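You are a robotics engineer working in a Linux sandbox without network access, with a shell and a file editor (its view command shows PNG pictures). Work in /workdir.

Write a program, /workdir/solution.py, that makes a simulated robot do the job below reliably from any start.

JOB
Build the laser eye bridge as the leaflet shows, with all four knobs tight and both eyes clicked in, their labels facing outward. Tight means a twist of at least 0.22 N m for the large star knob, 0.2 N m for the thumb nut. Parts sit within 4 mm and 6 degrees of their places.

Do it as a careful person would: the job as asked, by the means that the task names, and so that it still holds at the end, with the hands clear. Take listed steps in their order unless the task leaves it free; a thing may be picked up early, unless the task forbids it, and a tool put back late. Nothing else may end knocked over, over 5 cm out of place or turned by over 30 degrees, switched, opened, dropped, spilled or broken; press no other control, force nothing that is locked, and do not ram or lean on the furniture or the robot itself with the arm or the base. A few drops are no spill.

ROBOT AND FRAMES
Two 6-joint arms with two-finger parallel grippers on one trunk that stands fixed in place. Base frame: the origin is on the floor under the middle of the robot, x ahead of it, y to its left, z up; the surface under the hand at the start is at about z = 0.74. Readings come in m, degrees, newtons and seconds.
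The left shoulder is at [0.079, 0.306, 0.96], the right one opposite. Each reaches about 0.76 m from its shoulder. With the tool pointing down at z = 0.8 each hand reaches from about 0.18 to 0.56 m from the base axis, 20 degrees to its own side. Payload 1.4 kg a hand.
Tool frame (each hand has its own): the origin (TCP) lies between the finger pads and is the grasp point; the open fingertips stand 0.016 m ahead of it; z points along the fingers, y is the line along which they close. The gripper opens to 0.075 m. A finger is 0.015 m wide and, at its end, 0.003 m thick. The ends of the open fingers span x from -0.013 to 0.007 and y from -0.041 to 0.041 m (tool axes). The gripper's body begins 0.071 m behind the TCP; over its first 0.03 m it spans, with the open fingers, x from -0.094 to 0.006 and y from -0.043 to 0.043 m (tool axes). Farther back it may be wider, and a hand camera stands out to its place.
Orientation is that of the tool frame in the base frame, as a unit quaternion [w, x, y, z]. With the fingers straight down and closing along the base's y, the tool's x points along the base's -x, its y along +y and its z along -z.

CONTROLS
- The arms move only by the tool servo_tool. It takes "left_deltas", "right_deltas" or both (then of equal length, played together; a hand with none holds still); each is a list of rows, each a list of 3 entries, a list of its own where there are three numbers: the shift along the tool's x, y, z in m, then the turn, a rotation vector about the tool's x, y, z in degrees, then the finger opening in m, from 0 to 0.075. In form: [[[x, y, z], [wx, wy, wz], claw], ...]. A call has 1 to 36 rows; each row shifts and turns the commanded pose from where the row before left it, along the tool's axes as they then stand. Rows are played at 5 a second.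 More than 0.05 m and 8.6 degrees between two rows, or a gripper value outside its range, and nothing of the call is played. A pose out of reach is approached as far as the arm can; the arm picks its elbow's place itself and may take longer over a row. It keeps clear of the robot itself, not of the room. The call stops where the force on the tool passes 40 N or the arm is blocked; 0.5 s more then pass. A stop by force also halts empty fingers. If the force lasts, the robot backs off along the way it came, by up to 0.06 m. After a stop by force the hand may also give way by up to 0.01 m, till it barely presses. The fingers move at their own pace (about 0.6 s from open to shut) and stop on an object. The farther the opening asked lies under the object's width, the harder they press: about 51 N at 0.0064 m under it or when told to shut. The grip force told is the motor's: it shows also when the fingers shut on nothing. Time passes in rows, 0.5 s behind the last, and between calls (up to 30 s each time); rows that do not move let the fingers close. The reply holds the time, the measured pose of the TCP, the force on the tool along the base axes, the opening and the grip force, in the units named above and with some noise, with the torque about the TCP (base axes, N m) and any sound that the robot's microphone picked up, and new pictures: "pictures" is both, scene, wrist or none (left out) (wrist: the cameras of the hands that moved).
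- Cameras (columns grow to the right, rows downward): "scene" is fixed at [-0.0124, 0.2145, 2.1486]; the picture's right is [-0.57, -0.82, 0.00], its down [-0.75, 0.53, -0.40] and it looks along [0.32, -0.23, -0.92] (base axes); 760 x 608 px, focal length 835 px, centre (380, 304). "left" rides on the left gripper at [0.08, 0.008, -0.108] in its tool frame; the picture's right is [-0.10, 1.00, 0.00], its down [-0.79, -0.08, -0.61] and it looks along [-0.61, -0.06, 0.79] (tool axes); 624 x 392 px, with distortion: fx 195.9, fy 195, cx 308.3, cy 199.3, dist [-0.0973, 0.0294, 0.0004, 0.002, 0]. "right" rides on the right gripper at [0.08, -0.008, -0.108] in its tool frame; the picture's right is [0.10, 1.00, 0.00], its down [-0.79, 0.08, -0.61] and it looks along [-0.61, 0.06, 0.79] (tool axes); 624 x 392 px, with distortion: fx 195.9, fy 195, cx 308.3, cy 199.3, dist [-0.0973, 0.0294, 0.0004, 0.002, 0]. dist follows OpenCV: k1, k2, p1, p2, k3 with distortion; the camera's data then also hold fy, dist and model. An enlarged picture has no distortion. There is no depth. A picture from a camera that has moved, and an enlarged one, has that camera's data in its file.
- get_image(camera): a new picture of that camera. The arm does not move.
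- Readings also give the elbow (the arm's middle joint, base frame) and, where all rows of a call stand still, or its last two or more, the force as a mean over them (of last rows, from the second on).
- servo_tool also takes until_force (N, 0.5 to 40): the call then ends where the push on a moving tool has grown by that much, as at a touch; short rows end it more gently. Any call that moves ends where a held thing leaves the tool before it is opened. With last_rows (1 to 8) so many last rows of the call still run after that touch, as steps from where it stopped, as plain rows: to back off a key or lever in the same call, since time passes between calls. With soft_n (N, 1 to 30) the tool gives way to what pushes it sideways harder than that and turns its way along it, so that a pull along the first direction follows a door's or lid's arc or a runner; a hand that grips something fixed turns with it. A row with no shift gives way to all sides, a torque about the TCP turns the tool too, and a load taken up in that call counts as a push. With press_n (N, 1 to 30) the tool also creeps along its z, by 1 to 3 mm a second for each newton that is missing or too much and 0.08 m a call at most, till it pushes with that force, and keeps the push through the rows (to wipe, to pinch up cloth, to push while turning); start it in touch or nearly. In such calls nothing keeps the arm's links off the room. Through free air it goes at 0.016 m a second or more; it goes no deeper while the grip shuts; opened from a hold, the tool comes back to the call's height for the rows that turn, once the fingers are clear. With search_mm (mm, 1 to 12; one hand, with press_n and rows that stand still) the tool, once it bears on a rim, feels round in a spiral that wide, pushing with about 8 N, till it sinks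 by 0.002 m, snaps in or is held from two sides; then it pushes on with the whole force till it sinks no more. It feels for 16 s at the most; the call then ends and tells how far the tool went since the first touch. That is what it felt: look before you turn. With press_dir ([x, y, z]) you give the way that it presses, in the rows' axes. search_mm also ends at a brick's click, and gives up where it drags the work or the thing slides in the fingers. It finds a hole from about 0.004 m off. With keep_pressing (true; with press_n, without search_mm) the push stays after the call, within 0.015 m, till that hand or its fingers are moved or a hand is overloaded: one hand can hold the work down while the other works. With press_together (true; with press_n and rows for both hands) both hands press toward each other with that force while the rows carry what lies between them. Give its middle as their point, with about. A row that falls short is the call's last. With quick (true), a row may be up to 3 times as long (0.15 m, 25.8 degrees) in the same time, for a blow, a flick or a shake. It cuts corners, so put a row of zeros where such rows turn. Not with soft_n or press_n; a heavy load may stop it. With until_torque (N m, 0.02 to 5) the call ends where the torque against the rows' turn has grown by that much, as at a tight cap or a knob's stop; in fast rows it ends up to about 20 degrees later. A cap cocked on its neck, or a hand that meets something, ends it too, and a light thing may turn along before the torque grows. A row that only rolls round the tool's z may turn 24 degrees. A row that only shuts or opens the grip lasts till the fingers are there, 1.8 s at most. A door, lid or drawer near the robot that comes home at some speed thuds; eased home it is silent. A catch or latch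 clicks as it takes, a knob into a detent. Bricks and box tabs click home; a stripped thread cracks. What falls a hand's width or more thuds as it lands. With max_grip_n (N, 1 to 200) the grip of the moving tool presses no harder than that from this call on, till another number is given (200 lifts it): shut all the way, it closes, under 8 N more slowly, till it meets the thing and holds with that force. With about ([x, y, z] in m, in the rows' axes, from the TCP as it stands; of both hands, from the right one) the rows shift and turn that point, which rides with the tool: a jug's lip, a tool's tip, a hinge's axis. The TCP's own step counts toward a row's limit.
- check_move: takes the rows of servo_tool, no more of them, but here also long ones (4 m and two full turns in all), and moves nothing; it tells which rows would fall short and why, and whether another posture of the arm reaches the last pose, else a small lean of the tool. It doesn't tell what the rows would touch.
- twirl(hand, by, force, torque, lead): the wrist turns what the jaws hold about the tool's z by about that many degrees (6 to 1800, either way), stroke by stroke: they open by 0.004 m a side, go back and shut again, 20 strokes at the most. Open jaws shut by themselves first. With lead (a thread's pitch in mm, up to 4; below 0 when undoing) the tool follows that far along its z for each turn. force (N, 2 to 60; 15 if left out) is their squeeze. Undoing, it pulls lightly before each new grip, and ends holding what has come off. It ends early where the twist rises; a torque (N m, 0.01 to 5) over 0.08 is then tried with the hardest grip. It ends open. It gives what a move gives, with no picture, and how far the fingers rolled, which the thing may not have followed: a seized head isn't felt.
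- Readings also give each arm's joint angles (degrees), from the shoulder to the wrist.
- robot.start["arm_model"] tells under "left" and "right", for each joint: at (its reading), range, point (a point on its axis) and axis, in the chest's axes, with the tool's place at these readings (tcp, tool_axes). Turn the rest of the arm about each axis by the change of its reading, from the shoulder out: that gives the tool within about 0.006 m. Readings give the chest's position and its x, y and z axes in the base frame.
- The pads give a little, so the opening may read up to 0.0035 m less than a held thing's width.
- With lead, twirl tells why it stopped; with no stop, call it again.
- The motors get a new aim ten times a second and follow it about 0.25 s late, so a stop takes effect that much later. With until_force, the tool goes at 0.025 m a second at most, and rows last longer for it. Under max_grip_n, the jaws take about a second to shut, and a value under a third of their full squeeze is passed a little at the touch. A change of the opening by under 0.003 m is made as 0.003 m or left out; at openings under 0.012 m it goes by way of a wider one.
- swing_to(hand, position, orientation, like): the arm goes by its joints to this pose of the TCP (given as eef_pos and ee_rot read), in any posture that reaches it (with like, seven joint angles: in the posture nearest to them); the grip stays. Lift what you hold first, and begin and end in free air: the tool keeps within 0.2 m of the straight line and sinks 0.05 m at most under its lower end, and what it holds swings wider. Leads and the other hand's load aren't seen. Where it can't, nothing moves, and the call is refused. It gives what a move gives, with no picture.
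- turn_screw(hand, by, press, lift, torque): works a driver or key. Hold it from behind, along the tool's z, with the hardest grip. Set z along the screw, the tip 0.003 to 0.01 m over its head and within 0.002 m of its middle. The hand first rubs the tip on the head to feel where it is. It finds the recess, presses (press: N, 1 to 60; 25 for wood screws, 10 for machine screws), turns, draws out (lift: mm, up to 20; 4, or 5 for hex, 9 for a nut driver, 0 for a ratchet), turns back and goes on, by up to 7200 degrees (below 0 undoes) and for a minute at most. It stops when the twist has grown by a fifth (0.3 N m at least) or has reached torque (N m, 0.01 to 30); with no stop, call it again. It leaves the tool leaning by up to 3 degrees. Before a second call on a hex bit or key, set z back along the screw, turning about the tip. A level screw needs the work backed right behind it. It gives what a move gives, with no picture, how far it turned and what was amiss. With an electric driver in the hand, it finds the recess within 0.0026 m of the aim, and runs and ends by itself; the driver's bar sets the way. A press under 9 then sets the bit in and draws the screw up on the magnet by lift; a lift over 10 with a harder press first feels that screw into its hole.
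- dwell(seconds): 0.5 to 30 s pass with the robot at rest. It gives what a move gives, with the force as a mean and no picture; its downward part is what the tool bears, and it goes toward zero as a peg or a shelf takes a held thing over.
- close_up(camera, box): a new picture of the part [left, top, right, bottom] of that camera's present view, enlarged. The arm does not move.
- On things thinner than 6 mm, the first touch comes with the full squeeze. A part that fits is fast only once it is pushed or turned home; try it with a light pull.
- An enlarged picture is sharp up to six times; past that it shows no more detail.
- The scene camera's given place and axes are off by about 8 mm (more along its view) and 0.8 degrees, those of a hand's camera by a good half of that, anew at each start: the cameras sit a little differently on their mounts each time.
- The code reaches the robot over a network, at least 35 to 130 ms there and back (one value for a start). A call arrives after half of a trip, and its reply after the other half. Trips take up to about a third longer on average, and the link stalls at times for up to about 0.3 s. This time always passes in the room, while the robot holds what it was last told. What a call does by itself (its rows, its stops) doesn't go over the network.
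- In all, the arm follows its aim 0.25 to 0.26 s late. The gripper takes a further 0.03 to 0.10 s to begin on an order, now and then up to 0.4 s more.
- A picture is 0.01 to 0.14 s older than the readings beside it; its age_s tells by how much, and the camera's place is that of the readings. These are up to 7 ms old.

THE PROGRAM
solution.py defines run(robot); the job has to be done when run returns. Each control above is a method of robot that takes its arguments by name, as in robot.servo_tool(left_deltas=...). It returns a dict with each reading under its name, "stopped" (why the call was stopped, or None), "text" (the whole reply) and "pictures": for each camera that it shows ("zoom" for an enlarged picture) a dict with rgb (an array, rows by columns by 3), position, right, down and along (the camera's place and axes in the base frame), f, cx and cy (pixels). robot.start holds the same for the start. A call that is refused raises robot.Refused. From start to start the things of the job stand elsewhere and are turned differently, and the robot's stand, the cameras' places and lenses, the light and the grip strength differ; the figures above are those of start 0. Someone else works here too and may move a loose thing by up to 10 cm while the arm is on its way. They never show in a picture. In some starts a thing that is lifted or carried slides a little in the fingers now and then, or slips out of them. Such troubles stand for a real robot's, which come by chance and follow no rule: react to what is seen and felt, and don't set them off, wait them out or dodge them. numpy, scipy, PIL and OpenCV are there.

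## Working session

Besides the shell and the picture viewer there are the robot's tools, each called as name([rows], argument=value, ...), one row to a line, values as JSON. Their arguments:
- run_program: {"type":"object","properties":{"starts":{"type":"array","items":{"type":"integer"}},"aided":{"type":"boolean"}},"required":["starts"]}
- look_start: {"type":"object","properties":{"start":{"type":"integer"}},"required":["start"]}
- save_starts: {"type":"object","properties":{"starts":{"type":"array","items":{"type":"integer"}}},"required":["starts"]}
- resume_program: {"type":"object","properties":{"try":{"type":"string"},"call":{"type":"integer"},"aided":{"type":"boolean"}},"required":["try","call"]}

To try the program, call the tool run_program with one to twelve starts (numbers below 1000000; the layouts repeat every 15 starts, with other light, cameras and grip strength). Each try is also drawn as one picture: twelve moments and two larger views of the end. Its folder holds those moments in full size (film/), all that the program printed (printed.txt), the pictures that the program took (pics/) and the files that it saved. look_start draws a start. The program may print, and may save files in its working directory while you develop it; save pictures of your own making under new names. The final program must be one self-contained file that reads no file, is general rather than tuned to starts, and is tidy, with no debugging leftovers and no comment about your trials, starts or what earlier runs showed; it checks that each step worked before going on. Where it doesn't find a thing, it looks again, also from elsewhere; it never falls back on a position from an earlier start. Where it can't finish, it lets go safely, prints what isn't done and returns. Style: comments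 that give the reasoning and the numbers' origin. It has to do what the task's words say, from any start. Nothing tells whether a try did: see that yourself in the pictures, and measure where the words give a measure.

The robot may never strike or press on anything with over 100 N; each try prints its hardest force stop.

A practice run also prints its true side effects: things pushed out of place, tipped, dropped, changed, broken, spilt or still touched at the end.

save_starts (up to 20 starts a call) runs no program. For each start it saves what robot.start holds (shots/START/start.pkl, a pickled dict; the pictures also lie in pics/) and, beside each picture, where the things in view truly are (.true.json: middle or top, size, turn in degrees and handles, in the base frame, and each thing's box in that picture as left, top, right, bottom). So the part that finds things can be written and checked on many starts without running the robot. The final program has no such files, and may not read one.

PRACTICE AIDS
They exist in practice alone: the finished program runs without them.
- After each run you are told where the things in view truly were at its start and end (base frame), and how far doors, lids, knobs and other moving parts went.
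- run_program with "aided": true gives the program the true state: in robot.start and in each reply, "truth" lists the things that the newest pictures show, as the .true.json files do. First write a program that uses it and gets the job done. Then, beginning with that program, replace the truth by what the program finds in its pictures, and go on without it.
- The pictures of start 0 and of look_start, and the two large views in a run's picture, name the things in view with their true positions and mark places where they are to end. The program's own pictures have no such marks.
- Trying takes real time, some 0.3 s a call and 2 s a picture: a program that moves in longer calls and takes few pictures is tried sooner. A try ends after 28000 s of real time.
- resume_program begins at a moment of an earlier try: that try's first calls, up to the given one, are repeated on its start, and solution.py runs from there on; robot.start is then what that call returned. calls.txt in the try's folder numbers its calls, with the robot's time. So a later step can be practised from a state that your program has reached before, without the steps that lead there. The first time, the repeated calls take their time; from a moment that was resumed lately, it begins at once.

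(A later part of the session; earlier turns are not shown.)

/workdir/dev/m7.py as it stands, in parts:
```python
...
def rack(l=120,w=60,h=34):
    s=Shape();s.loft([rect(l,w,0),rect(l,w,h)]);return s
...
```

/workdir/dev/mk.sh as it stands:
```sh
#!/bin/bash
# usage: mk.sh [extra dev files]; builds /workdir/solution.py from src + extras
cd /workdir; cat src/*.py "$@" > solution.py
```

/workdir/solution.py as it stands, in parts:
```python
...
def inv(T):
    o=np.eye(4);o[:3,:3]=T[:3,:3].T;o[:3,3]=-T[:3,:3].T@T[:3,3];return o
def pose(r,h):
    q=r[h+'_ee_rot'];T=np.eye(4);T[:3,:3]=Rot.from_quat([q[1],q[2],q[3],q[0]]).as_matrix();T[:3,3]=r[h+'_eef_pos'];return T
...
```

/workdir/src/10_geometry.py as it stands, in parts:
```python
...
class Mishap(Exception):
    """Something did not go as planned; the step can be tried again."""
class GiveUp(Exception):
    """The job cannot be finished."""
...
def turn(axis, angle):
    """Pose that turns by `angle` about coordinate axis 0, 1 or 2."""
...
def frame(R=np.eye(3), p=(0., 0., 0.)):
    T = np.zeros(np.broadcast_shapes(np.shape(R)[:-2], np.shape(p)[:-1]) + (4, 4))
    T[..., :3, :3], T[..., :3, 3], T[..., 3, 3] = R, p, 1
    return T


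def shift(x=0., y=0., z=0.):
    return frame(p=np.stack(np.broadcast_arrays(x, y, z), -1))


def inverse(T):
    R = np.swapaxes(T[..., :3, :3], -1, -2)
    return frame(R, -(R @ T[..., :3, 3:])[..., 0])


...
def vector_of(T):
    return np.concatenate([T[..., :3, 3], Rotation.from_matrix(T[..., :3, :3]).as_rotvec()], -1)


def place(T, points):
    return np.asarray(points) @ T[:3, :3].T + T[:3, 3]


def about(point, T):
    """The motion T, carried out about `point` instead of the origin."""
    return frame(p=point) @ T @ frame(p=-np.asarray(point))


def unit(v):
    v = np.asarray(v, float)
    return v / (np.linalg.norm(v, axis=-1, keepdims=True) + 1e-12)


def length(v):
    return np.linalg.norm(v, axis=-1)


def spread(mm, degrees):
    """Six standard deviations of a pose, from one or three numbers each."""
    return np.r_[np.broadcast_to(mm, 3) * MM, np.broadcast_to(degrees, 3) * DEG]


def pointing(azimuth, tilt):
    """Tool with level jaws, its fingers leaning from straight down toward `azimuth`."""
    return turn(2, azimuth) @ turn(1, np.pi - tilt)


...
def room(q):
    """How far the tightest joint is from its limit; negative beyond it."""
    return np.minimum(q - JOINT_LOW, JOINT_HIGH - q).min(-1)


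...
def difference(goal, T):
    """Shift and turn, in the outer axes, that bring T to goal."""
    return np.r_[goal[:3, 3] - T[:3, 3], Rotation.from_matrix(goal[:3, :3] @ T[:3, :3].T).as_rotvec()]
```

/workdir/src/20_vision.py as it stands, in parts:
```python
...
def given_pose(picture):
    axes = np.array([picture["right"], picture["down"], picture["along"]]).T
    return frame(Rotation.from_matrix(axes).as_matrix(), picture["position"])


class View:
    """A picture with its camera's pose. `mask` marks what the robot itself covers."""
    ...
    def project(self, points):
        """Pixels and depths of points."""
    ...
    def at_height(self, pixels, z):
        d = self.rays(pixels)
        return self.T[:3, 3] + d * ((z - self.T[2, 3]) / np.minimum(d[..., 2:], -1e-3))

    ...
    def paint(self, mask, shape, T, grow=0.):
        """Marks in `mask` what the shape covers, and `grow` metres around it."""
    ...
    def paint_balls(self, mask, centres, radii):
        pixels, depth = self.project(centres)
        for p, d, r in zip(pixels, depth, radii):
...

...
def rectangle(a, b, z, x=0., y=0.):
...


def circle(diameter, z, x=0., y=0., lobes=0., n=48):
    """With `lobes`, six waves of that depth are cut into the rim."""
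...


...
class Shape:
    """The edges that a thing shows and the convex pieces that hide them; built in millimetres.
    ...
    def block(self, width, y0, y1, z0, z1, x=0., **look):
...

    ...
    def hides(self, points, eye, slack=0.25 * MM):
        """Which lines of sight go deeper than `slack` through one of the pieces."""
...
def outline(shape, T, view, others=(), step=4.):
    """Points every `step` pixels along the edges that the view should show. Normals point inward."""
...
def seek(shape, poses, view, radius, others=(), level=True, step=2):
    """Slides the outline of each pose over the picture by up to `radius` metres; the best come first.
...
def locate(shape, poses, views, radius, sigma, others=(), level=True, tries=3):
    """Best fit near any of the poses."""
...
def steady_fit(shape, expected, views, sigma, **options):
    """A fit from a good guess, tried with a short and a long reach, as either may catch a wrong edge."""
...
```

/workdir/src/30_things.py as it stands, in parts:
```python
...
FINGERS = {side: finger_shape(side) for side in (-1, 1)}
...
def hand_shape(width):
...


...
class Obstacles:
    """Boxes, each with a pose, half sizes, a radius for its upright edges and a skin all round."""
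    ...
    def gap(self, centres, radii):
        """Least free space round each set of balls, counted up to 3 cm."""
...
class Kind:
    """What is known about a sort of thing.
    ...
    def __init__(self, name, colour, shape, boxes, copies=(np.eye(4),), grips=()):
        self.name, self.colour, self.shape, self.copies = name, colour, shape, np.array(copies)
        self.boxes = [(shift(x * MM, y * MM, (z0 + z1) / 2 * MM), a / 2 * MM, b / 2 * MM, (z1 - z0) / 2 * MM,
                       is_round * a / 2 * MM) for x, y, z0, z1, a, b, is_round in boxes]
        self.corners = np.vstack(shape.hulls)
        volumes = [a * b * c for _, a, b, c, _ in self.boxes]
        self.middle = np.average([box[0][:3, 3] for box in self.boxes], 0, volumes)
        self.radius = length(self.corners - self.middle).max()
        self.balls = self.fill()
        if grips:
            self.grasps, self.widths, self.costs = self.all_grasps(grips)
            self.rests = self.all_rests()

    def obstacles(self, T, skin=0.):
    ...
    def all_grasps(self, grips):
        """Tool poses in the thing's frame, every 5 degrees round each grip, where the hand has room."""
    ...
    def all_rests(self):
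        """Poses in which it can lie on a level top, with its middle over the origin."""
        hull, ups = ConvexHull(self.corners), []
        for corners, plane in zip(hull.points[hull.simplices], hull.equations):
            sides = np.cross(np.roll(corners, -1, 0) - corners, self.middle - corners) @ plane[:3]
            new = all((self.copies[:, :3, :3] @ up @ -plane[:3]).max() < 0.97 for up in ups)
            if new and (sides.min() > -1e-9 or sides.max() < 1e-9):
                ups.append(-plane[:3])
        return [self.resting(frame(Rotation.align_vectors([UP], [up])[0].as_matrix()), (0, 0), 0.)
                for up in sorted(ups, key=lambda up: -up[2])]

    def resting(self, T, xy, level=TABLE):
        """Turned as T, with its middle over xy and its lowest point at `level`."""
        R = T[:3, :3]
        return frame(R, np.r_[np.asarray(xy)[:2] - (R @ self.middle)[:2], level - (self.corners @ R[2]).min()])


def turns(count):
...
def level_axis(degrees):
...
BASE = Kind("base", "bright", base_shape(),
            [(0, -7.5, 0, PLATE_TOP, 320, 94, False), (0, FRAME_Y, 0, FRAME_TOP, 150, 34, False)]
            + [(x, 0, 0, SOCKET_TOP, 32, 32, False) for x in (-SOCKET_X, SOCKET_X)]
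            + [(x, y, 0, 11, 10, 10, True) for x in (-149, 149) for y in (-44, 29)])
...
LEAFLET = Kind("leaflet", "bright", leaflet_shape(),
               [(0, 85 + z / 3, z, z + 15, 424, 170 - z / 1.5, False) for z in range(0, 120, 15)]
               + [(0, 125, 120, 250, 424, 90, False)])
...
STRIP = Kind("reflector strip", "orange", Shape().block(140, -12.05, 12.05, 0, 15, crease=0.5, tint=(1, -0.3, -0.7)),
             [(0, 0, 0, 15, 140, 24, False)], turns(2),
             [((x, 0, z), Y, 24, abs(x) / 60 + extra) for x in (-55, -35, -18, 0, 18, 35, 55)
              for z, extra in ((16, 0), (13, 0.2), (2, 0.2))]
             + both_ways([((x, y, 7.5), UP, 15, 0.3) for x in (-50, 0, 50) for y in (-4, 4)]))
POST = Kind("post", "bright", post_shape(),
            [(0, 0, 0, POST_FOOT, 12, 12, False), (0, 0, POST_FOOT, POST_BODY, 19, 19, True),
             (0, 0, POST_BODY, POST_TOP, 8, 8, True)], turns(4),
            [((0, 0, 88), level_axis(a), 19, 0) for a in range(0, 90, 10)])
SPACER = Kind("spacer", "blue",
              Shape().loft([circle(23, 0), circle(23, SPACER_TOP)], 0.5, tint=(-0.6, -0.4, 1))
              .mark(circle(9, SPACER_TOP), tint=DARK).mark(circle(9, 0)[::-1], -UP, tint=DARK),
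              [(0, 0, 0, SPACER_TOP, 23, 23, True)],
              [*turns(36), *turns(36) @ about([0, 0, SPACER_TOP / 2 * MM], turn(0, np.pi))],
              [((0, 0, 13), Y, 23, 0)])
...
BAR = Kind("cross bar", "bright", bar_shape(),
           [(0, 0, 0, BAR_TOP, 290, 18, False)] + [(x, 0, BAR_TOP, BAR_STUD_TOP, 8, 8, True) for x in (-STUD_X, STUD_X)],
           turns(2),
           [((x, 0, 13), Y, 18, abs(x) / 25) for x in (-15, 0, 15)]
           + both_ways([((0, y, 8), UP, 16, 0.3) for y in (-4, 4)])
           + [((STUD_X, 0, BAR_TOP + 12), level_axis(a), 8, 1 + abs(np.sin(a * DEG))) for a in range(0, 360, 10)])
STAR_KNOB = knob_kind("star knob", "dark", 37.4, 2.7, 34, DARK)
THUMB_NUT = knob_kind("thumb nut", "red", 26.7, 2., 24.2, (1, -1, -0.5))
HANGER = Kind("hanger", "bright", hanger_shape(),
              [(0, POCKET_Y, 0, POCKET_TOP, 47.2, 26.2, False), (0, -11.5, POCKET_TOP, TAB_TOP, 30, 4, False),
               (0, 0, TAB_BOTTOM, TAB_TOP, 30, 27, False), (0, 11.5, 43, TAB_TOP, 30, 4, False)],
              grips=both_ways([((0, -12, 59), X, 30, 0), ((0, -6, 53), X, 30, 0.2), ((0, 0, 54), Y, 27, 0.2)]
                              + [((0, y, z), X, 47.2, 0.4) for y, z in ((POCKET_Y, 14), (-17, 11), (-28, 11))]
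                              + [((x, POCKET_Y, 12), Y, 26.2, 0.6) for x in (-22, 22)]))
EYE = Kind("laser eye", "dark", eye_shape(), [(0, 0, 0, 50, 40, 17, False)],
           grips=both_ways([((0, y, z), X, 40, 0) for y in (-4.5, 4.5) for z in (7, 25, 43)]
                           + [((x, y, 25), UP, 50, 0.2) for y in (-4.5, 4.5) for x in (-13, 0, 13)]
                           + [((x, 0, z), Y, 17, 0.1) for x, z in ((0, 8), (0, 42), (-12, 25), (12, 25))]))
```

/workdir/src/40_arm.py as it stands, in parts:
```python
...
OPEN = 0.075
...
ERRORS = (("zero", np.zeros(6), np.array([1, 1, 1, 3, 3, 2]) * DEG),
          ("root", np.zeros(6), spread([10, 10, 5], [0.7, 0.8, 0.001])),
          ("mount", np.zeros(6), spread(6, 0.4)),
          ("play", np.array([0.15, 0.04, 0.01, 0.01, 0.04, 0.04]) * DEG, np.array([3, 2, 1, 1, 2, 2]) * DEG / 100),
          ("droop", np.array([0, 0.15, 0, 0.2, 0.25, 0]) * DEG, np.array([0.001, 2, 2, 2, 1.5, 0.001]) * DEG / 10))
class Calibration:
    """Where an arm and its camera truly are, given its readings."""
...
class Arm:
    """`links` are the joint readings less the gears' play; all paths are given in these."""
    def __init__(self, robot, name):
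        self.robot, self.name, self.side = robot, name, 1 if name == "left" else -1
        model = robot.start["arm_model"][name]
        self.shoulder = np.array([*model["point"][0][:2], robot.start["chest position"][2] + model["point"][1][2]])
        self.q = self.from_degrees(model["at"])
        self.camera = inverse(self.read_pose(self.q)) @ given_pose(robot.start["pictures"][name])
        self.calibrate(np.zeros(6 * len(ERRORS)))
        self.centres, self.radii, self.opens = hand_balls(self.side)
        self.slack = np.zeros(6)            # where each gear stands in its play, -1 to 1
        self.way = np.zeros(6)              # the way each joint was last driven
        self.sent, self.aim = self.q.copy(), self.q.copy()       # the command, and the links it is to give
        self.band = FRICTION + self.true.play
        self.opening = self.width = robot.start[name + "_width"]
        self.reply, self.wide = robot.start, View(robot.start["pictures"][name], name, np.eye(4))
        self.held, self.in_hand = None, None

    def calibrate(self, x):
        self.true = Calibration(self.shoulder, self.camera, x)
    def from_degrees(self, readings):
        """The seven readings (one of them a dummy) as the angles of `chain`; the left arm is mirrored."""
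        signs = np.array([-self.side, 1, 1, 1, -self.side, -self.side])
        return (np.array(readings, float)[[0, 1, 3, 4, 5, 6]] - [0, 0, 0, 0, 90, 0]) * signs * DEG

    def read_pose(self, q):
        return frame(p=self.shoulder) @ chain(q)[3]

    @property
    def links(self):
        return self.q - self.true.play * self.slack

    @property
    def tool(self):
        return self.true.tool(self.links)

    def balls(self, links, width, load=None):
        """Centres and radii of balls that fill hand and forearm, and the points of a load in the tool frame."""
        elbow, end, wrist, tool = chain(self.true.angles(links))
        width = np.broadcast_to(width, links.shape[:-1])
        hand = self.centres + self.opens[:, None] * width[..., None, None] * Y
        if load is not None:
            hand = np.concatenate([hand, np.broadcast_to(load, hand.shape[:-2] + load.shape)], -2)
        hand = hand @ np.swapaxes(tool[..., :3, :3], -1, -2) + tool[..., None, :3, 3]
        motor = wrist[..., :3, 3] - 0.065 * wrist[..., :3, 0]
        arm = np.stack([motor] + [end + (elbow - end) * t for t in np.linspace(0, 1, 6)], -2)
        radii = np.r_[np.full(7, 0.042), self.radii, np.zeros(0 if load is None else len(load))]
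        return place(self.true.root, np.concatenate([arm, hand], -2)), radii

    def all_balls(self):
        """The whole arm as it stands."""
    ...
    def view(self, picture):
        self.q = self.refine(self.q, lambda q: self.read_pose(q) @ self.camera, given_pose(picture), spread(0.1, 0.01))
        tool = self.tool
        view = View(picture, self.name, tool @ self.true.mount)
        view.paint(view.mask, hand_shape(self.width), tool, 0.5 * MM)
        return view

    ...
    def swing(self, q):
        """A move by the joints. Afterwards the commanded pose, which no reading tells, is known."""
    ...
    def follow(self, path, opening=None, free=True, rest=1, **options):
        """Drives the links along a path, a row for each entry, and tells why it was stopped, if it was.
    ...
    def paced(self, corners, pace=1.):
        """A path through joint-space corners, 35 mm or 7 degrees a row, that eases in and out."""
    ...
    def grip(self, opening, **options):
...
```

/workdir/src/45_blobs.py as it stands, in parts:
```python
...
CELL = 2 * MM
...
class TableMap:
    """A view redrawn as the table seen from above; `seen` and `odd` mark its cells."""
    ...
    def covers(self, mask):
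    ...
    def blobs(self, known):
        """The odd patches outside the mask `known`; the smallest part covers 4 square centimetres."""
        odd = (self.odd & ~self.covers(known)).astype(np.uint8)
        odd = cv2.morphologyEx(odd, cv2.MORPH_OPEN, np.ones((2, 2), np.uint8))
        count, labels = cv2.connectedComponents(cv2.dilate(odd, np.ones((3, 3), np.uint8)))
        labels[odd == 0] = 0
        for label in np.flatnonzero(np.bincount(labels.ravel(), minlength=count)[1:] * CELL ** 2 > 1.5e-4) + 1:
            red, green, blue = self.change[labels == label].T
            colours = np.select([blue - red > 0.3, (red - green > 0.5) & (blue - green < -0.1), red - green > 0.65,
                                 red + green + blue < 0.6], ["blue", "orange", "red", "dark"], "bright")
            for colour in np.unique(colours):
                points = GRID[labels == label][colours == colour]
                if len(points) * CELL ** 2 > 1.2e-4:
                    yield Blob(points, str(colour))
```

```bash
cd /workdir; python3 - <<'E'
p='src/45_blobs.py';s=open(p).read()
s=s.replace("""[blue - red > 0.3, (red - green > 0.5) & (blue - green < -0.1), red - green > 0.65,
                                 red + green + blue < 0.6], ["blue", "orange", "red", "dark"], "bright")""",
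"""[blue - red > 0.3, (red - green > 0.5) & (blue - green < -0.1), red - green > 0.65],
                                ["blue", "orange", "red"], "grey")""")
open(p,'w').write(s)
p='src/30_things.py';s=open(p).read()
s=s.replace('"bright"','"grey"').replace('"dark"','"grey"')
s=s.replace("""        if grips:
            self.grasps, self.widths, self.costs = self.all_grasps(grips)
            self.rests = self.all_rests()
""","""        self.rests = [self.resting(np.eye(4), (0, 0))]
        if grips:
            self.grasps, self.widths, self.costs = self.all_grasps(grips)
            self.rests = self.all_rests()
""")
s=s.replace("""        return [self.resting(frame(Rotation.align_vectors([UP], [up])[0].as_matrix()), (0, 0), 0.)""",
"""        return [self.resting(frame(Rotation.align_vectors([UP], [up])[0].as_matrix()), (0, 0))""")
s=s.replace('''"""Poses in which it can lie on a level top, with its middle over the origin."""''','''"""Poses in which it can lie on the table, with its middle over the origin."""''')
s=s.replace("""    def resting(self, T, xy, level=TABLE):
        \"\"\"Turned as T, with its middle over xy and its lowest point at `level`.\"\"\"
        R = T[:3, :3]
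        return frame(R, np.r_[np.asarray(xy)[:2] - (R @ self.middle)[:2], level - (self.corners @ R[2]).min()])
""","""    def resting(self, T, xy):
        \"\"\"On the table, turned as T and with its middle over xy.\"\"\"
        R = T[:3, :3]
        return frame(R, np.r_[np.asarray(xy)[:2] - (R @ self.middle)[:2], TABLE - (self.corners @ R[2]).min()])

    def headings(self, T, step):
        \"\"\"Turns about the upright, in steps, that make T look different.\"\"\"
        alike = (self.copies[:, :3, :3] @ T[2, :3] @ T[2, :3] > 0.999).sum()
        return np.arange(0, 2 * np.pi / alike - 1e-6, step)
""")
s=s.replace("""RACK = Kind("rack", "grey", Shape().block(120.5, -30.2, 30.2, 0, 31.3), [(0, 0, 0, 32, 121, 61, False)], turns(2))
""","""RACK_HOLES = [shift(x * MM, 0, 6 * MM) for x in (-30, 30)]
RACK = Kind("rack", "grey", Shape().block(120.5, -30.2, 30.2, 0, 31.3), [(0, 0, 0, 32, 121, 61, False)], turns(2))
""")
open(p,'w').write(s)

p='src/40_arm.py';s=open(p).read()
s=s.replace("""        self.reply, self.wide = robot.start, View(robot.start["pictures"][name], name, np.eye(4))
""","""        self.reply, self.lens = robot.start, View(robot.start["pictures"][name], name, np.eye(4))
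""")
s=s.replace("""    def balls(self, links, width, load=None):""","""    @property
    def camera_pose(self):
        return self.tool @ self.true.mount

    def sees(self, tools, points, width):
        \"\"\"For each tool pose: which points its camera shows, well inside the picture and past the fingers.\"\"\"
        local = (points - tools[:, None, :3, 3]) @ tools[:, :3, :3]
        x, y, z = np.moveaxis(place(inverse(self.true.mount), local), -1, 0)
        hidden = hand_shape(width).hides(local.reshape(-1, 3), self.true.mount[:3, 3]).reshape(x.shape)
        return (np.abs(x) < 1.3 * z) & (np.abs(y) < 0.9 * z) & ~hidden

    def balls(self, links, width, load=None):""")
s=s.replace("""        tool = self.tool
        view = View(picture, self.name, tool @ self.true.mount)
        view.paint(view.mask, hand_shape(self.width), tool, 0.5 * MM)
""","""        view = View(picture, self.name, self.camera_pose)
        view.paint(view.mask, hand_shape(self.width), self.tool, 0.5 * MM)
""")
s=s.replace("""        self.held, self.in_hand = None, None
""","""        self.held, self.in_hand = None, None
        self.home = self.true.links(shift(0.24, 0.53 * self.side, 0.99) @ pointing(45 * DEG * self.side, 10 * DEG))
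""")
open(p,'w').write(s)
E
cat > src/50_bench.py <<'E'
# ----------------------------------------------------------------------------------------------
# The bench: what stands where, looking at it, and moving through it
# ----------------------------------------------------------------------------------------------

PARTS = {BAR: 1, STRIP: 1, POST: 2, HANGER: 2, EYE: 2, STAR_KNOB: 2, THUMB_NUT: 2, SPACER: 2}
FURNITURE = [(shift(0.5, 0, TABLE - 0.5), 2, 2, 0.5, 0, 0),           # the table
             (shift(0, 0, 0.8), 0.165, 0.47, 0.1, 0, 0)]              # the stand that carries the arms
# Until the table is surveyed, the hands stay over the height of a post and short of the leaflet's top.
UNSURVEYED = [(shift(0.6, 0, TABLE), 0.45, 1, 0.165, 0, 0), (shift(1, 0, TABLE), 0.25, 1, 0.26, 0, 0)]
BERTH = 0.02                    # kept from everything in transit; the arm cuts corners by about half of it


class Thing:
    """A thing and its pose. It is loose while it is a part that is not built in yet."""

    def __init__(self, kind, T):
        self.kind, self.T, self.loose = kind, T, kind in PARTS

    @property
    def middle(self):
        return place(self.T, self.kind.middle)


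class SceneCamera:
    name = "scene"

    def __init__(self, robot):
        self.camera_pose = given_pose(robot.start["pictures"]["scene"])
        self.lens = self.view(robot.start["pictures"]["scene"])

    def view(self, picture):
        return View(picture, self.name, self.camera_pose)


class Bench:
    def __init__(self, robot):
        self.robot, self.scene = robot, SceneCamera(robot)
        self.arms = [Arm(robot, "left"), Arm(robot, "right")]
        self.things, self.unknown = [], UNSURVEYED
        self.chance = np.random.default_rng(0)

    def all_of(self, kind):
        return [thing for thing in self.things if thing.kind is kind]

    def around(self, point, radius, without=()):
        """Shapes and poses of the things that come within `radius` of a point."""
        return [(thing.kind.shape, thing.T) for thing in self.things
                if thing not in without and length(thing.middle - point) < radius + thing.kind.radius]

    # -- pictures ------------------------------------------------------------------------------

    def look(self, camera, points=None, margin=0.):
        """A new picture, enlarged round the given points if there are any."""
        if points is None:
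            picture = self.robot.get_image(camera=camera.name)["pictures"][camera.name]
        else:
            lens = camera.lens
            lens.T = camera.camera_pose
            pixels = np.clip(lens.project(points)[0], 0, lens.size)
            low, high = pixels.min(0), pixels.max(0)
            size = (high - low + 2 * lens.pixels(np.mean(points, 0), margin)) / lens.size
            size = np.clip(size.max(), 1 / 6, 0.98) * lens.size            # sharp up to six times
            corner = np.clip((low + high - size) / 2, 0, lens.size - size)
            box = [int(value) for value in (*corner, *(corner + size))]
            picture = self.robot.close_up(camera=camera.name, box=box)["pictures"]["zoom"]
        view = camera.view(picture)
        for arm in self.arms:
            if arm is not camera:
                centres, radii = arm.all_balls()
                view.paint_balls(view.mask, centres, radii + 0.01)
        return view

    # -- moving --------------------------------------------------------------------------------

    def obstacles(self, without=(), arm=None):
        """All but the given things; for an arm, also the other arm."""
        rows = FURNITURE + self.unknown
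        for thing in self.things:
            if thing not in without and all(thing is not each.held for each in self.arms):
                rows = rows + thing.kind.obstacles(thing.T, 0 if thing.kind in PARTS or thing.kind is BASE else 3 * MM)
        for other in self.arms:
            if arm is not None and other is not arm:
                centres, radii = other.all_balls()
                rows = rows + [(frame(p=centre), 0, 0, 0, 0, radius + 0.02)
                               for centre, radius in zip(centres, radii) if radius > 0.03]
                rows.append((other.tool @ shift(z=-0.05), 0.1, 0.07, 0.07, 0, 0))
        return Obstacles(rows)

    def route(self, arm, goal, width):
        """Joint-space corners of a free way to `goal`: direct, else over raised or random waypoints."""
        obstacles = self.obstacles(arm=arm)
        load = place(arm.in_hand, arm.held.kind.balls) if arm.held else None
        ends = np.array([arm.aim, goal])
        tips, gaps = arm.true.tool(ends)[:, :3, 3], obstacles.gap(*arm.balls(ends, width, load))
        checked = {}

        def free(a, b):
            key = (a.tobytes(), b.tobytes())
            if key not in checked:
                path = np.linspace(a, b, 3 + int(np.abs(b - a) @ [1, 1, 1, 0.6, 0.6, 0.3] / (2 * DEG)))
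                # Near a tight end the berth may be less; it has to widen on the way out.
                away = length(arm.true.tool(path)[:, None, :3, 3] - tips)
                need = np.minimum((gaps + 0.2 * away).min(1), BERTH) - 2 * MM
                checked[key] = all((obstacles.gap(*arm.balls(path[part::4], width, load)) >= need[part::4]).all()
                                   for part in (2, 0, 1, 3) if part < len(path))
            return checked[key]

        def raised(links):
            moves = [(0, 0), (7, 0), (15, 0), (15, 20), (28, 0), (28, 25), (42, 15)]
            return [np.clip(links + np.array([0, -up - back, back, up, 0, 0]) * DEG,
                            np.minimum(links, JOINT_LOW), np.maximum(links, JOINT_HIGH)) for up, back in moves]

        starts, finishes = ([via for via in raised(end) if free(end, via)] for end in ends)
        pairs = sorted(itertools.product(starts, finishes), key=lambda pair: length(np.array(pair) - ends).sum())
        for a, b in pairs:
            if free(a, b):
                return [ends[0], a, b, goal]
        for _ in range(60 if pairs else 0):
            a, b = pairs[self.chance.integers(len(pairs))]
            via = np.clip((a + b) / 2 + self.chance.normal([0, -20, 10, 0, 0, 0], 20) * DEG, JOINT_LOW, JOINT_HIGH)
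            if free(a, via) and free(via, b):
                return [ends[0], a, via, b, goal]
        raise Mishap("there is no free way for the %s hand" % arm.name)

    def go(self, arm, goal, opening=None, pace=1.):
        """Takes an arm to the given links, after the other has made room."""
        for other in self.arms:
            if other is not arm and goal is not arm.home:
                self.park(other)
        if not arm.held and opening is not None and opening < arm.opening:
            arm.grip(opening)
        stopped = arm.follow(arm.paced(self.route(arm, goal, arm.width), pace))
        if stopped:
            raise Mishap("the %s hand was stopped on its way: %s" % (arm.name, stopped))
        if not arm.held and opening is not None and opening > arm.opening:
            arm.grip(opening)

    def park(self, arm):
        if np.abs(arm.links - arm.home).max() > 5 * DEG:
            self.go(arm, arm.home)


E
cat > src/55_survey.py <<'E'
# ----------------------------------------------------------------------------------------------
# Finding the things
# ----------------------------------------------------------------------------------------------

FOUND = 0.6                     # the share of a thing's outline that a picture has to confirm


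class Survey:
    def __init__(self, bench):
        self.bench = bench

    def missing(self):
        wanted = {BASE: 1, LEAFLET: 1, RACK: 1, **PARTS}
        return [kind for kind, count in wanted.items() if len(self.bench.all_of(kind)) < count]

    def viewpoints(self, near=None):
        """The scene camera, and then the hands' cameras from high over the table."""
        bench = self.bench
        if not any(arm.held for arm in bench.arms):
            for arm in bench.arms:
                bench.park(arm)
        yield bench.scene
        stops = []
        for arm, (heading, out, tilt) in itertools.product(bench.arms, (
                (-25, 0.28, 15), (15, 0.28, 15), (-55, 0.3, 10), (-40, 0.42, 25), (0, 0.42, 25), (40, 0.3, 10))):
            heading *= arm.side * DEG
            T = frame(p=np.r_[arm.shoulder[:2], 1.] + out * level_axis(heading / DEG)) @ pointing(heading, tilt * DEG)
            stops.append((0 if near is None else length(place(T, [0, 0, 0.28]) - near), arm, arm.true.links(T)))
        for _, arm, links in sorted(stops, key=lambda stop: stop[0]):
            try:
                bench.go(arm, links)
                yield arm
            except Mishap:
                continue

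    def find(self, kinds=None, near=None):
        """Looks from more and more places till none of the kinds is missing."""
        for camera in self.viewpoints(near):
            self.scan(camera, kinds)
            if not any(kinds is None or kind in kinds for kind in self.missing()):
                return True
        return False

    def scan(self, camera, kinds=None):
        """Forgets loose things that are not where they were, and puts names to unexplained patches."""
        bench = self.bench
        wide = bench.look(camera)
        for arm in bench.arms:
            if arm.held:
                wide.paint(wide.mask, arm.held.kind.shape, arm.tool @ arm.in_hand, 4 * MM)
        table = TableMap(wide, wide.mask)
        for thing in list(bench.things):
            if thing.loose and thing.kind is not POST and self.filled(table, thing.kind, thing.T, thing) < 0.3:
                bench.things.remove(thing)
        tried = []
        while True:
            wanted = [kind for kind in self.missing() if kinds is None or kind in kinds]
            known = np.zeros_like(wide.mask)
            for thing in bench.things:
                wide.paint(known, thing.kind.shape, thing.T, 4 * MM if thing.kind in PARTS else 7 * MM)
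            blobs = [blob for blob in table.blobs(known) if self.suspects(blob, wanted)
                     and not any(colour == blob.colour and length(blob.points.mean(0) - middle) < 6 * MM
                                 for middle, colour in tried)]
            if not blobs:
                return
            blob = max(blobs, key=lambda blob: len(blob.points))
            if not self.identify(camera, table, blob, self.suspects(blob, wanted)):
                tried.append((blob.points.mean(0), blob.colour))

    def filled(self, table, kind, T, thing=None):
        """The share of a thing's silhouette that stands out from the table; 1 if little of it is in view."""
        if any(thing is not None and arm.held is thing for arm in self.bench.arms):
            return 1.
        own, others = np.zeros((2,) + table.view.mask.shape, np.uint8)
        table.view.paint(own, kind.shape, T)
        for other in self.bench.things:
            if other is not thing:
                table.view.paint(others, other.kind.shape, other.T)
        cells = table.covers(own)
        shown = cells & table.seen & ~table.covers(others)
        return table.odd[shown].mean() if shown.sum() > max(0.6 * cells.sum(), 20) else 1.

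    @staticmethod
    def suspects(blob, kinds):
        """The kinds whose colour and size would make such a patch, even if half hidden or not alone."""
        area, span = len(blob.points) * CELL ** 2, length(np.ptp(blob.points, axis=0))
        return [kind for kind in kinds if kind.colour == blob.colour and span > 0.7 * kind.radius
                and (kind is LEAFLET) == (area > 0.045) and area > (0.012 if kind is BASE else 0)]

    def identify(self, camera, table, blob, kinds):
        bench, wide = self.bench, table.view
        view = wide if kinds == [LEAFLET] else bench.look(camera, blob.points[::3], 0.02)
        pixel, offsets = wide.project(blob.points)[0].mean(0), blob.points - blob.points.mean(0)
        long_way = np.linalg.eigh(offsets.T @ offsets)[1][:, 2]
        others = bench.around(blob.points.mean(0), 0.15 + length(offsets).max())
        sigma = spread([15, 15, 2], [0.4, 0.4, 10]) if len(bench.things) else spread(15, [2, 2, 10])
        best, score = None, FOUND
        for usual in (True, False):
            for kind in kinds:
                for rest in kind.rests[:1] if usual else kind.rests[1:]:
                    middle = wide.at_height(pixel, place(rest, kind.middle)[2])
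                    poses = [kind.resting(turn(2, heading) @ rest, middle)
                             for heading in self.headings(kind, rest, long_way)]
                    radius = 0.012 + abs(length(offsets).max() - kind.radius)
                    if kind is LEAFLET:
                        poses, radius = self.leaflet_poses(blob), 0.06
                    found = locate(kind.shape, poses, [view], radius, sigma, others)
                    if found.quality > score and self.plausible(kind, found, view, table):
                        best, score = Thing(kind, found.T), found.quality
            if score > 0.8:
                break
        if best:
            bench.things.append(best)
            if best.kind is RACK:
                self.posts_in(best, camera)
        return best

    def plausible(self, kind, found, view, table):
        whole = View.__new__(View)
        whole.__dict__.update(view.__dict__, shows=lambda points: np.ones(len(points), bool))
        return (found.support > 0.4 * len(outline(kind.shape, found.T, whole).points)
                and self.filled(table, kind, found.T) > 0.45)

    @staticmethod
    def headings(kind, rest, long_way):
        """A long thing lies along its patch; a compact one may be turned any way."""
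        headings = kind.headings(rest, min(12 * DEG, 6 * MM / kind.radius))
        corners = place(rest, kind.corners)[:, :2]
        sizes, axes = np.linalg.eigh(np.cov(corners.T))
        if sizes[1] > 6 * sizes[0] and kind.radius > 0.06:
            across = turn(2, headings)[:, :2, :2] @ axes[:, 0] @ long_way[:2]
            headings = headings[np.abs(across) < np.sin(12 * DEG)]
        return headings

    @staticmethod
    def leaflet_poses(blob):
        """The board stands on the near edge of its patch and faces the robot."""
        near = blob.points[blob.points[:, 0] < blob.points[:, 0].min() + 0.07]
        foot = np.r_[near[:, 0].mean() - 0.02, near[:, 1].mean(), TABLE]
        return frame(p=foot) @ turn(2, np.arange(-120, -59, 2) * DEG)

    def posts_in(self, rack, camera):
        bench = self.bench
        for hole in RACK_HOLES:
            if POST in self.missing():
                bench.things.append(Thing(POST, rack.T @ hole))


E
cat > src/57_calibrate.py <<'E'
# ----------------------------------------------------------------------------------------------
# Calibration, on the hands' own fingers and on the base
# ----------------------------------------------------------------------------------------------

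Sighting = namedtuple("Sighting", "arm links seen weights")     # `seen`: a pose in the camera's frame


def weights_of(covariance, floor):
    return np.linalg.inv(np.linalg.cholesky(covariance + np.diag(floor ** 2)))


class Calibrator:
    def __init__(self, bench):
        self.bench, self.base = bench, bench.all_of(BASE)[0]
        self.first_guess, self.fingers, self.sightings = self.base.T, [], []

    def run(self):
        bench = self.bench
        for arm in bench.arms:
            for opening in (0.025, OPEN):
                arm.grip(opening)
                self.see_fingers(arm)
            self.solve()
            pending = []
            for links in self.stops(arm, 14):
                bench.go(arm, links)
                points = place(self.base.T, BASE.balls[::20])
                pending.append((arm.links, bench.look(arm, points, 0.015 if self.count(arm) else 0.05)))
                while pending and self.see_base(arm, *pending[-1]):
                    pending.pop()
                if self.count(arm) >= 9:
                    break
            if self.count(arm) < 5:
                raise GiveUp("the %s hand cannot make out the base" % arm.name)
            bench.park(arm)
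        self.register_scene()

    def count(self, arm):
        return sum(sighting.arm is arm for sighting in self.sightings)

    def see_fingers(self, arm):
        tool = arm.tool
        view = self.bench.look(arm, place(tool, rectangle(0.03, arm.width, -0.005)), 0.025)
        view.T, view.mask[:] = arm.true.mount, 0
        shape = Shape()
        for side, finger in FINGERS.items():
            shape.add(finger, shift(y=side * arm.width / 2))
        guesses = [frame(p=far * view.T[:3, 2]) for far in np.arange(-12, 13, 3) * MM]
        found = locate(shape, guesses, [view], 0.016, spread(8, 0.5), level=False)
        if found.quality > FOUND:
            self.fingers.append(Sighting(arm, None, inverse(view.T) @ found.T,
                                         weights_of(found.covariance, spread(0.15, 0.15))))
            self.solve()

    def stops(self, arm, count):
        """Postures, as unlike each other as can be, from which the hand sees the base."""
        chance, base, n = self.bench.chance, self.base.T, 4000
        tips = base[:3, 3] + chance.uniform([-0.3, -0.3, 0.19], [0.05, 0.3, 0.3], (n, 3))
        heading = np.arctan2(*(base[:3, 3] - tips)[:, 1::-1].T)
        heading, tilt, lean = (np.c_[heading, np.zeros((n, 2))]
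                               + chance.uniform([-50, -25, -25], [50, 50, 25], (n, 3)) * DEG).T
        tools = frame(p=tips) @ pointing(heading, tilt) @ turn(0, lean)
        links = arm.true.links(tools)
        good = (room(links) > 6 * DEG) & (np.abs(links[:, 5]) < 85 * DEG)
        good[good] = arm.sees(tools[good], place(base, BASE.balls[::20]), OPEN).mean(1) > 0.8
        good[good] = self.bench.obstacles(arm=arm).gap(*arm.balls(links[good], OPEN)) > 0.028
        links = links[good]
        chosen = [links[length(links - links.mean(0)).argmin()]]
        while len(chosen) < count:
            chosen.append(links[length(links[:, None] - chosen).min(1).argmax()])
        first, rest = chosen[:1], chosen[1:9]
        while rest:                         # the first nine in a short tour
            first.append(rest.pop(np.argmin(length(np.array(rest) - first[-1]))))
        return first + chosen[9:]

    def see_base(self, arm, links, view):
        view.T = arm.true.tool(links) @ arm.true.mount
        middle, sigma = self.base.T[:3, 3], spread(30, 5)
        found = steady_fit(BASE.shape, self.base.T, [view], sigma)
        if found.quality < 0.85:
            sight = unit(middle - view.T[:3, 3])
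            guesses = [frame(p=far * sight) @ about(middle, turn(2, heading)) @ self.base.T
                       for far in (-0.02, -0.01, 0, 0.01, 0.02) for heading in np.arange(-6, 7, 1.5) * DEG]
            found = max([found] + [steady_fit(BASE.shape, T, [view], sigma)
                                   for T in seek(BASE.shape, guesses, view, 0.06, level=False, step=3)[:5]],
                        key=lambda each: each.quality)
        if found.quality > 0.72:
            self.sightings.append(Sighting(arm, links, inverse(view.T) @ found.T,
                                           weights_of(found.covariance, spread(0.25, 0.08))))
            self.solve()
        return found.quality > 0.72

    def solve(self):
        """The errors of both arms, and the place of the base, that best explain all that was seen."""
        arms, size = self.bench.arms, 6 * len(ERRORS)

        def base_pose(x):
            return (shift(*self.first_guess[:2, 3] + 0.015 * x[-3:-1], TABLE)
                    @ turn(2, np.arctan2(*self.first_guess[1::-1, 0]) + 1.5 * DEG * x[-1]))

        def misfits(x):
            rows, base = [x], base_pose(x)
            for arm, part in zip(arms, (x[:size], x[size:2 * size])):
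                true = Calibration(arm.shoulder, arm.camera, part)
                rows += [each.weights @ difference(np.eye(4), true.mount @ each.seen)
                         for each in self.fingers if each.arm is arm]
                own = [each for each in self.sightings if each.arm is arm]
                if own:
                    cameras = true.tool(np.array([each.links for each in own])) @ true.mount
                    rows += [each.weights @ difference(base, T @ each.seen) for each, T in zip(own, cameras)]
            return np.concatenate(rows)

        start = np.r_[arms[0].true.x, arms[1].true.x, 0, 0, 0]
        x = least_squares(misfits, start, loss="soft_l1", f_scale=2, ftol=1e-4).x
        arms[0].calibrate(x[:size])
        arms[1].calibrate(x[size:2 * size])
        self.base.T = base_pose(x)
        return misfits(x)

    def register_scene(self):
        scene = self.bench.scene
        view = self.bench.look(scene, place(self.base.T, BASE.corners), 0.05)
        starts = seek(BASE.shape, about(self.base.T[:3, 3], turn(2, np.arange(-2, 3) * DEG)) @ self.base.T, view, 0.05)
        fits = [steady_fit(BASE.shape, self.base.T, [view], spread([12, 12, 15], 0.8), axes=view.T, start=T)
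                for T in starts[:2]]
        found = max(fits, key=lambda each: each.quality, default=None)
        if found and found.quality > FOUND:
            scene.camera_pose = self.base.T @ inverse(found.T) @ view.T


E
cat > dev/hooks.py <<'E'
# ---- dev hooks ----
import pickle,time,os,sys,traceback
np.set_printoptions(suppress=True,precision=2,linewidth=200)
class Dev: n=0;calls=0;t0=time.time();bench=None;simt=0;save=True
def log(*a): print('[%d c%d %.0fs]'%(Dev.simt,Dev.calls,time.time()-Dev.t0),*a,flush=True)
def ps(T): return '(%s | %s)'%(' '.join('%.1f'%v for v in T[:3,3]/MM),' '.join('%.1f'%v for v in Rotation.from_matrix(T[:3,:3]).as_euler('ZYX')/DEG))
def ds(d): return '[%s | %s]'%(' '.join('%.2f'%v for v in d[:3]/MM),' '.join('%.2f'%v for v in d[3:]/DEG))
def snap(view,items,label,others=()):
    Dev.n+=1
    im=view.image.clip(0,255).astype(np.uint8).copy()
    for k,(sh,T) in enumerate(items):
        for p in outline(sh,T,view,others,6).pixels: cv2.circle(im,tuple(np.round(p*16).astype(int).tolist()),14,((255,255,0),(0,255,255),(255,0,255))[k%3],-1,cv2.LINE_AA,4)
    if view.camera!='scene': im=im[::-1,::-1].copy()
    cv2.putText(im,'%d c%d %s'%(Dev.n,Dev.calls,label),(3,14),0,0.5,(255,255,255),1,cv2.LINE_AA)
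    cv2.imwrite('d%04d.jpg'%Dev.n,im[:,:,::-1],[1,88]);return Dev.n
class Spy:
    def __init__(s,robot): s.r=robot;s.start=robot.start;s.Refused=robot.Refused
    def __getattr__(s,n):
        f=getattr(s.__dict__['r'],n)
        def g(**k):
            Dev.calls+=1;r=f(**k);Dev.simt=r.get('time_s',Dev.simt)
            if r.get('stopped'): log('STOPPED',n,r['stopped'])
            for l in r.get('text','').split('\n'):
                if 'sound' in l or 'heard' in l: log('SOUND',l)
            return r
        return g
def wrap(owner,name):
    def deco(g):
        f=getattr(owner,name) if not isinstance(owner,dict) else owner[name]
        h=lambda *a,**k:g(f,*a,**k)
        if isinstance(owner,dict): owner[name]=h
        else: setattr(owner,name,h)
    return deco
NAMES={id(v.shape):v.name for v in list(globals().values()) if isinstance(v,Kind)}
E
cat > dev/r1.py <<'E'
@wrap(globals(),'locate')
def _(f,shape,poses,views,*a,**k):
    t=time.time();r=f(shape,poses,views,*a,**k);n=snap(views[0],[(shape,r.T)],'%s %.2f'%(NAMES.get(id(shape),'?'),r.quality)) if r.quality>.4 or id(shape) not in NAMES else 0
    log('  locate',views[0].camera,NAMES.get(id(shape)),len(poses),'q %.2f n %d'%(r.quality,r.support),ps(r.T),'pic',n,'%.1fs'%(time.time()-t));return r
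@wrap(Calibrator,'see_base')
def _(f,self,arm,links,view):
    b=self.base.T;n=len(self.sightings);r=f(self,arm,links,view)
    T=view.T@self.sightings[-1].seen if r else b
    log('see_base',arm.name,r,links/DEG,ds(difference(T,b)),snap(view,[(BASE.shape,T)],'base %s'%r));return r
@wrap(Arm,'follow')
def _(f,self,path,*a,**k):
    r=f(self,path,*a,**k);path=np.reshape(path,(-1,6));log('  follow',self.name,len(path),'err',(self.links-path[-1])/DEG,'lead',(self.sent-self.q)/DEG);return r
def run(robot):
    b=Bench(Spy(robot));s=Survey(b)
    for a in b.arms: a.swing(a.home);log('swing',(a.sent-a.q)/DEG)
    log(s.find([BASE]))
    c=Calibrator(b);c.run();m=c.solve()
    log('misfit',m[63:].reshape(-1,6).T)
    for a in b.arms: log(a.name,'zero',a.true.zero/DEG,'root',ps(a.true.root),'mount',ds(vector_of(inverse(a.camera)@a.true.mount)),'play',a.true.play/DEG,'droop',a.true.droop/DEG)
    log(s.find())
    for t in sorted(b.things,key=lambda t:t.kind.name): log(t.kind.name,t.middle/MM,ps(t.T))
E
dev/mk.sh dev/hooks.py dev/r1.py; python3 -c "exec(open('solution.py').read())"
```

```text
(no output)
```

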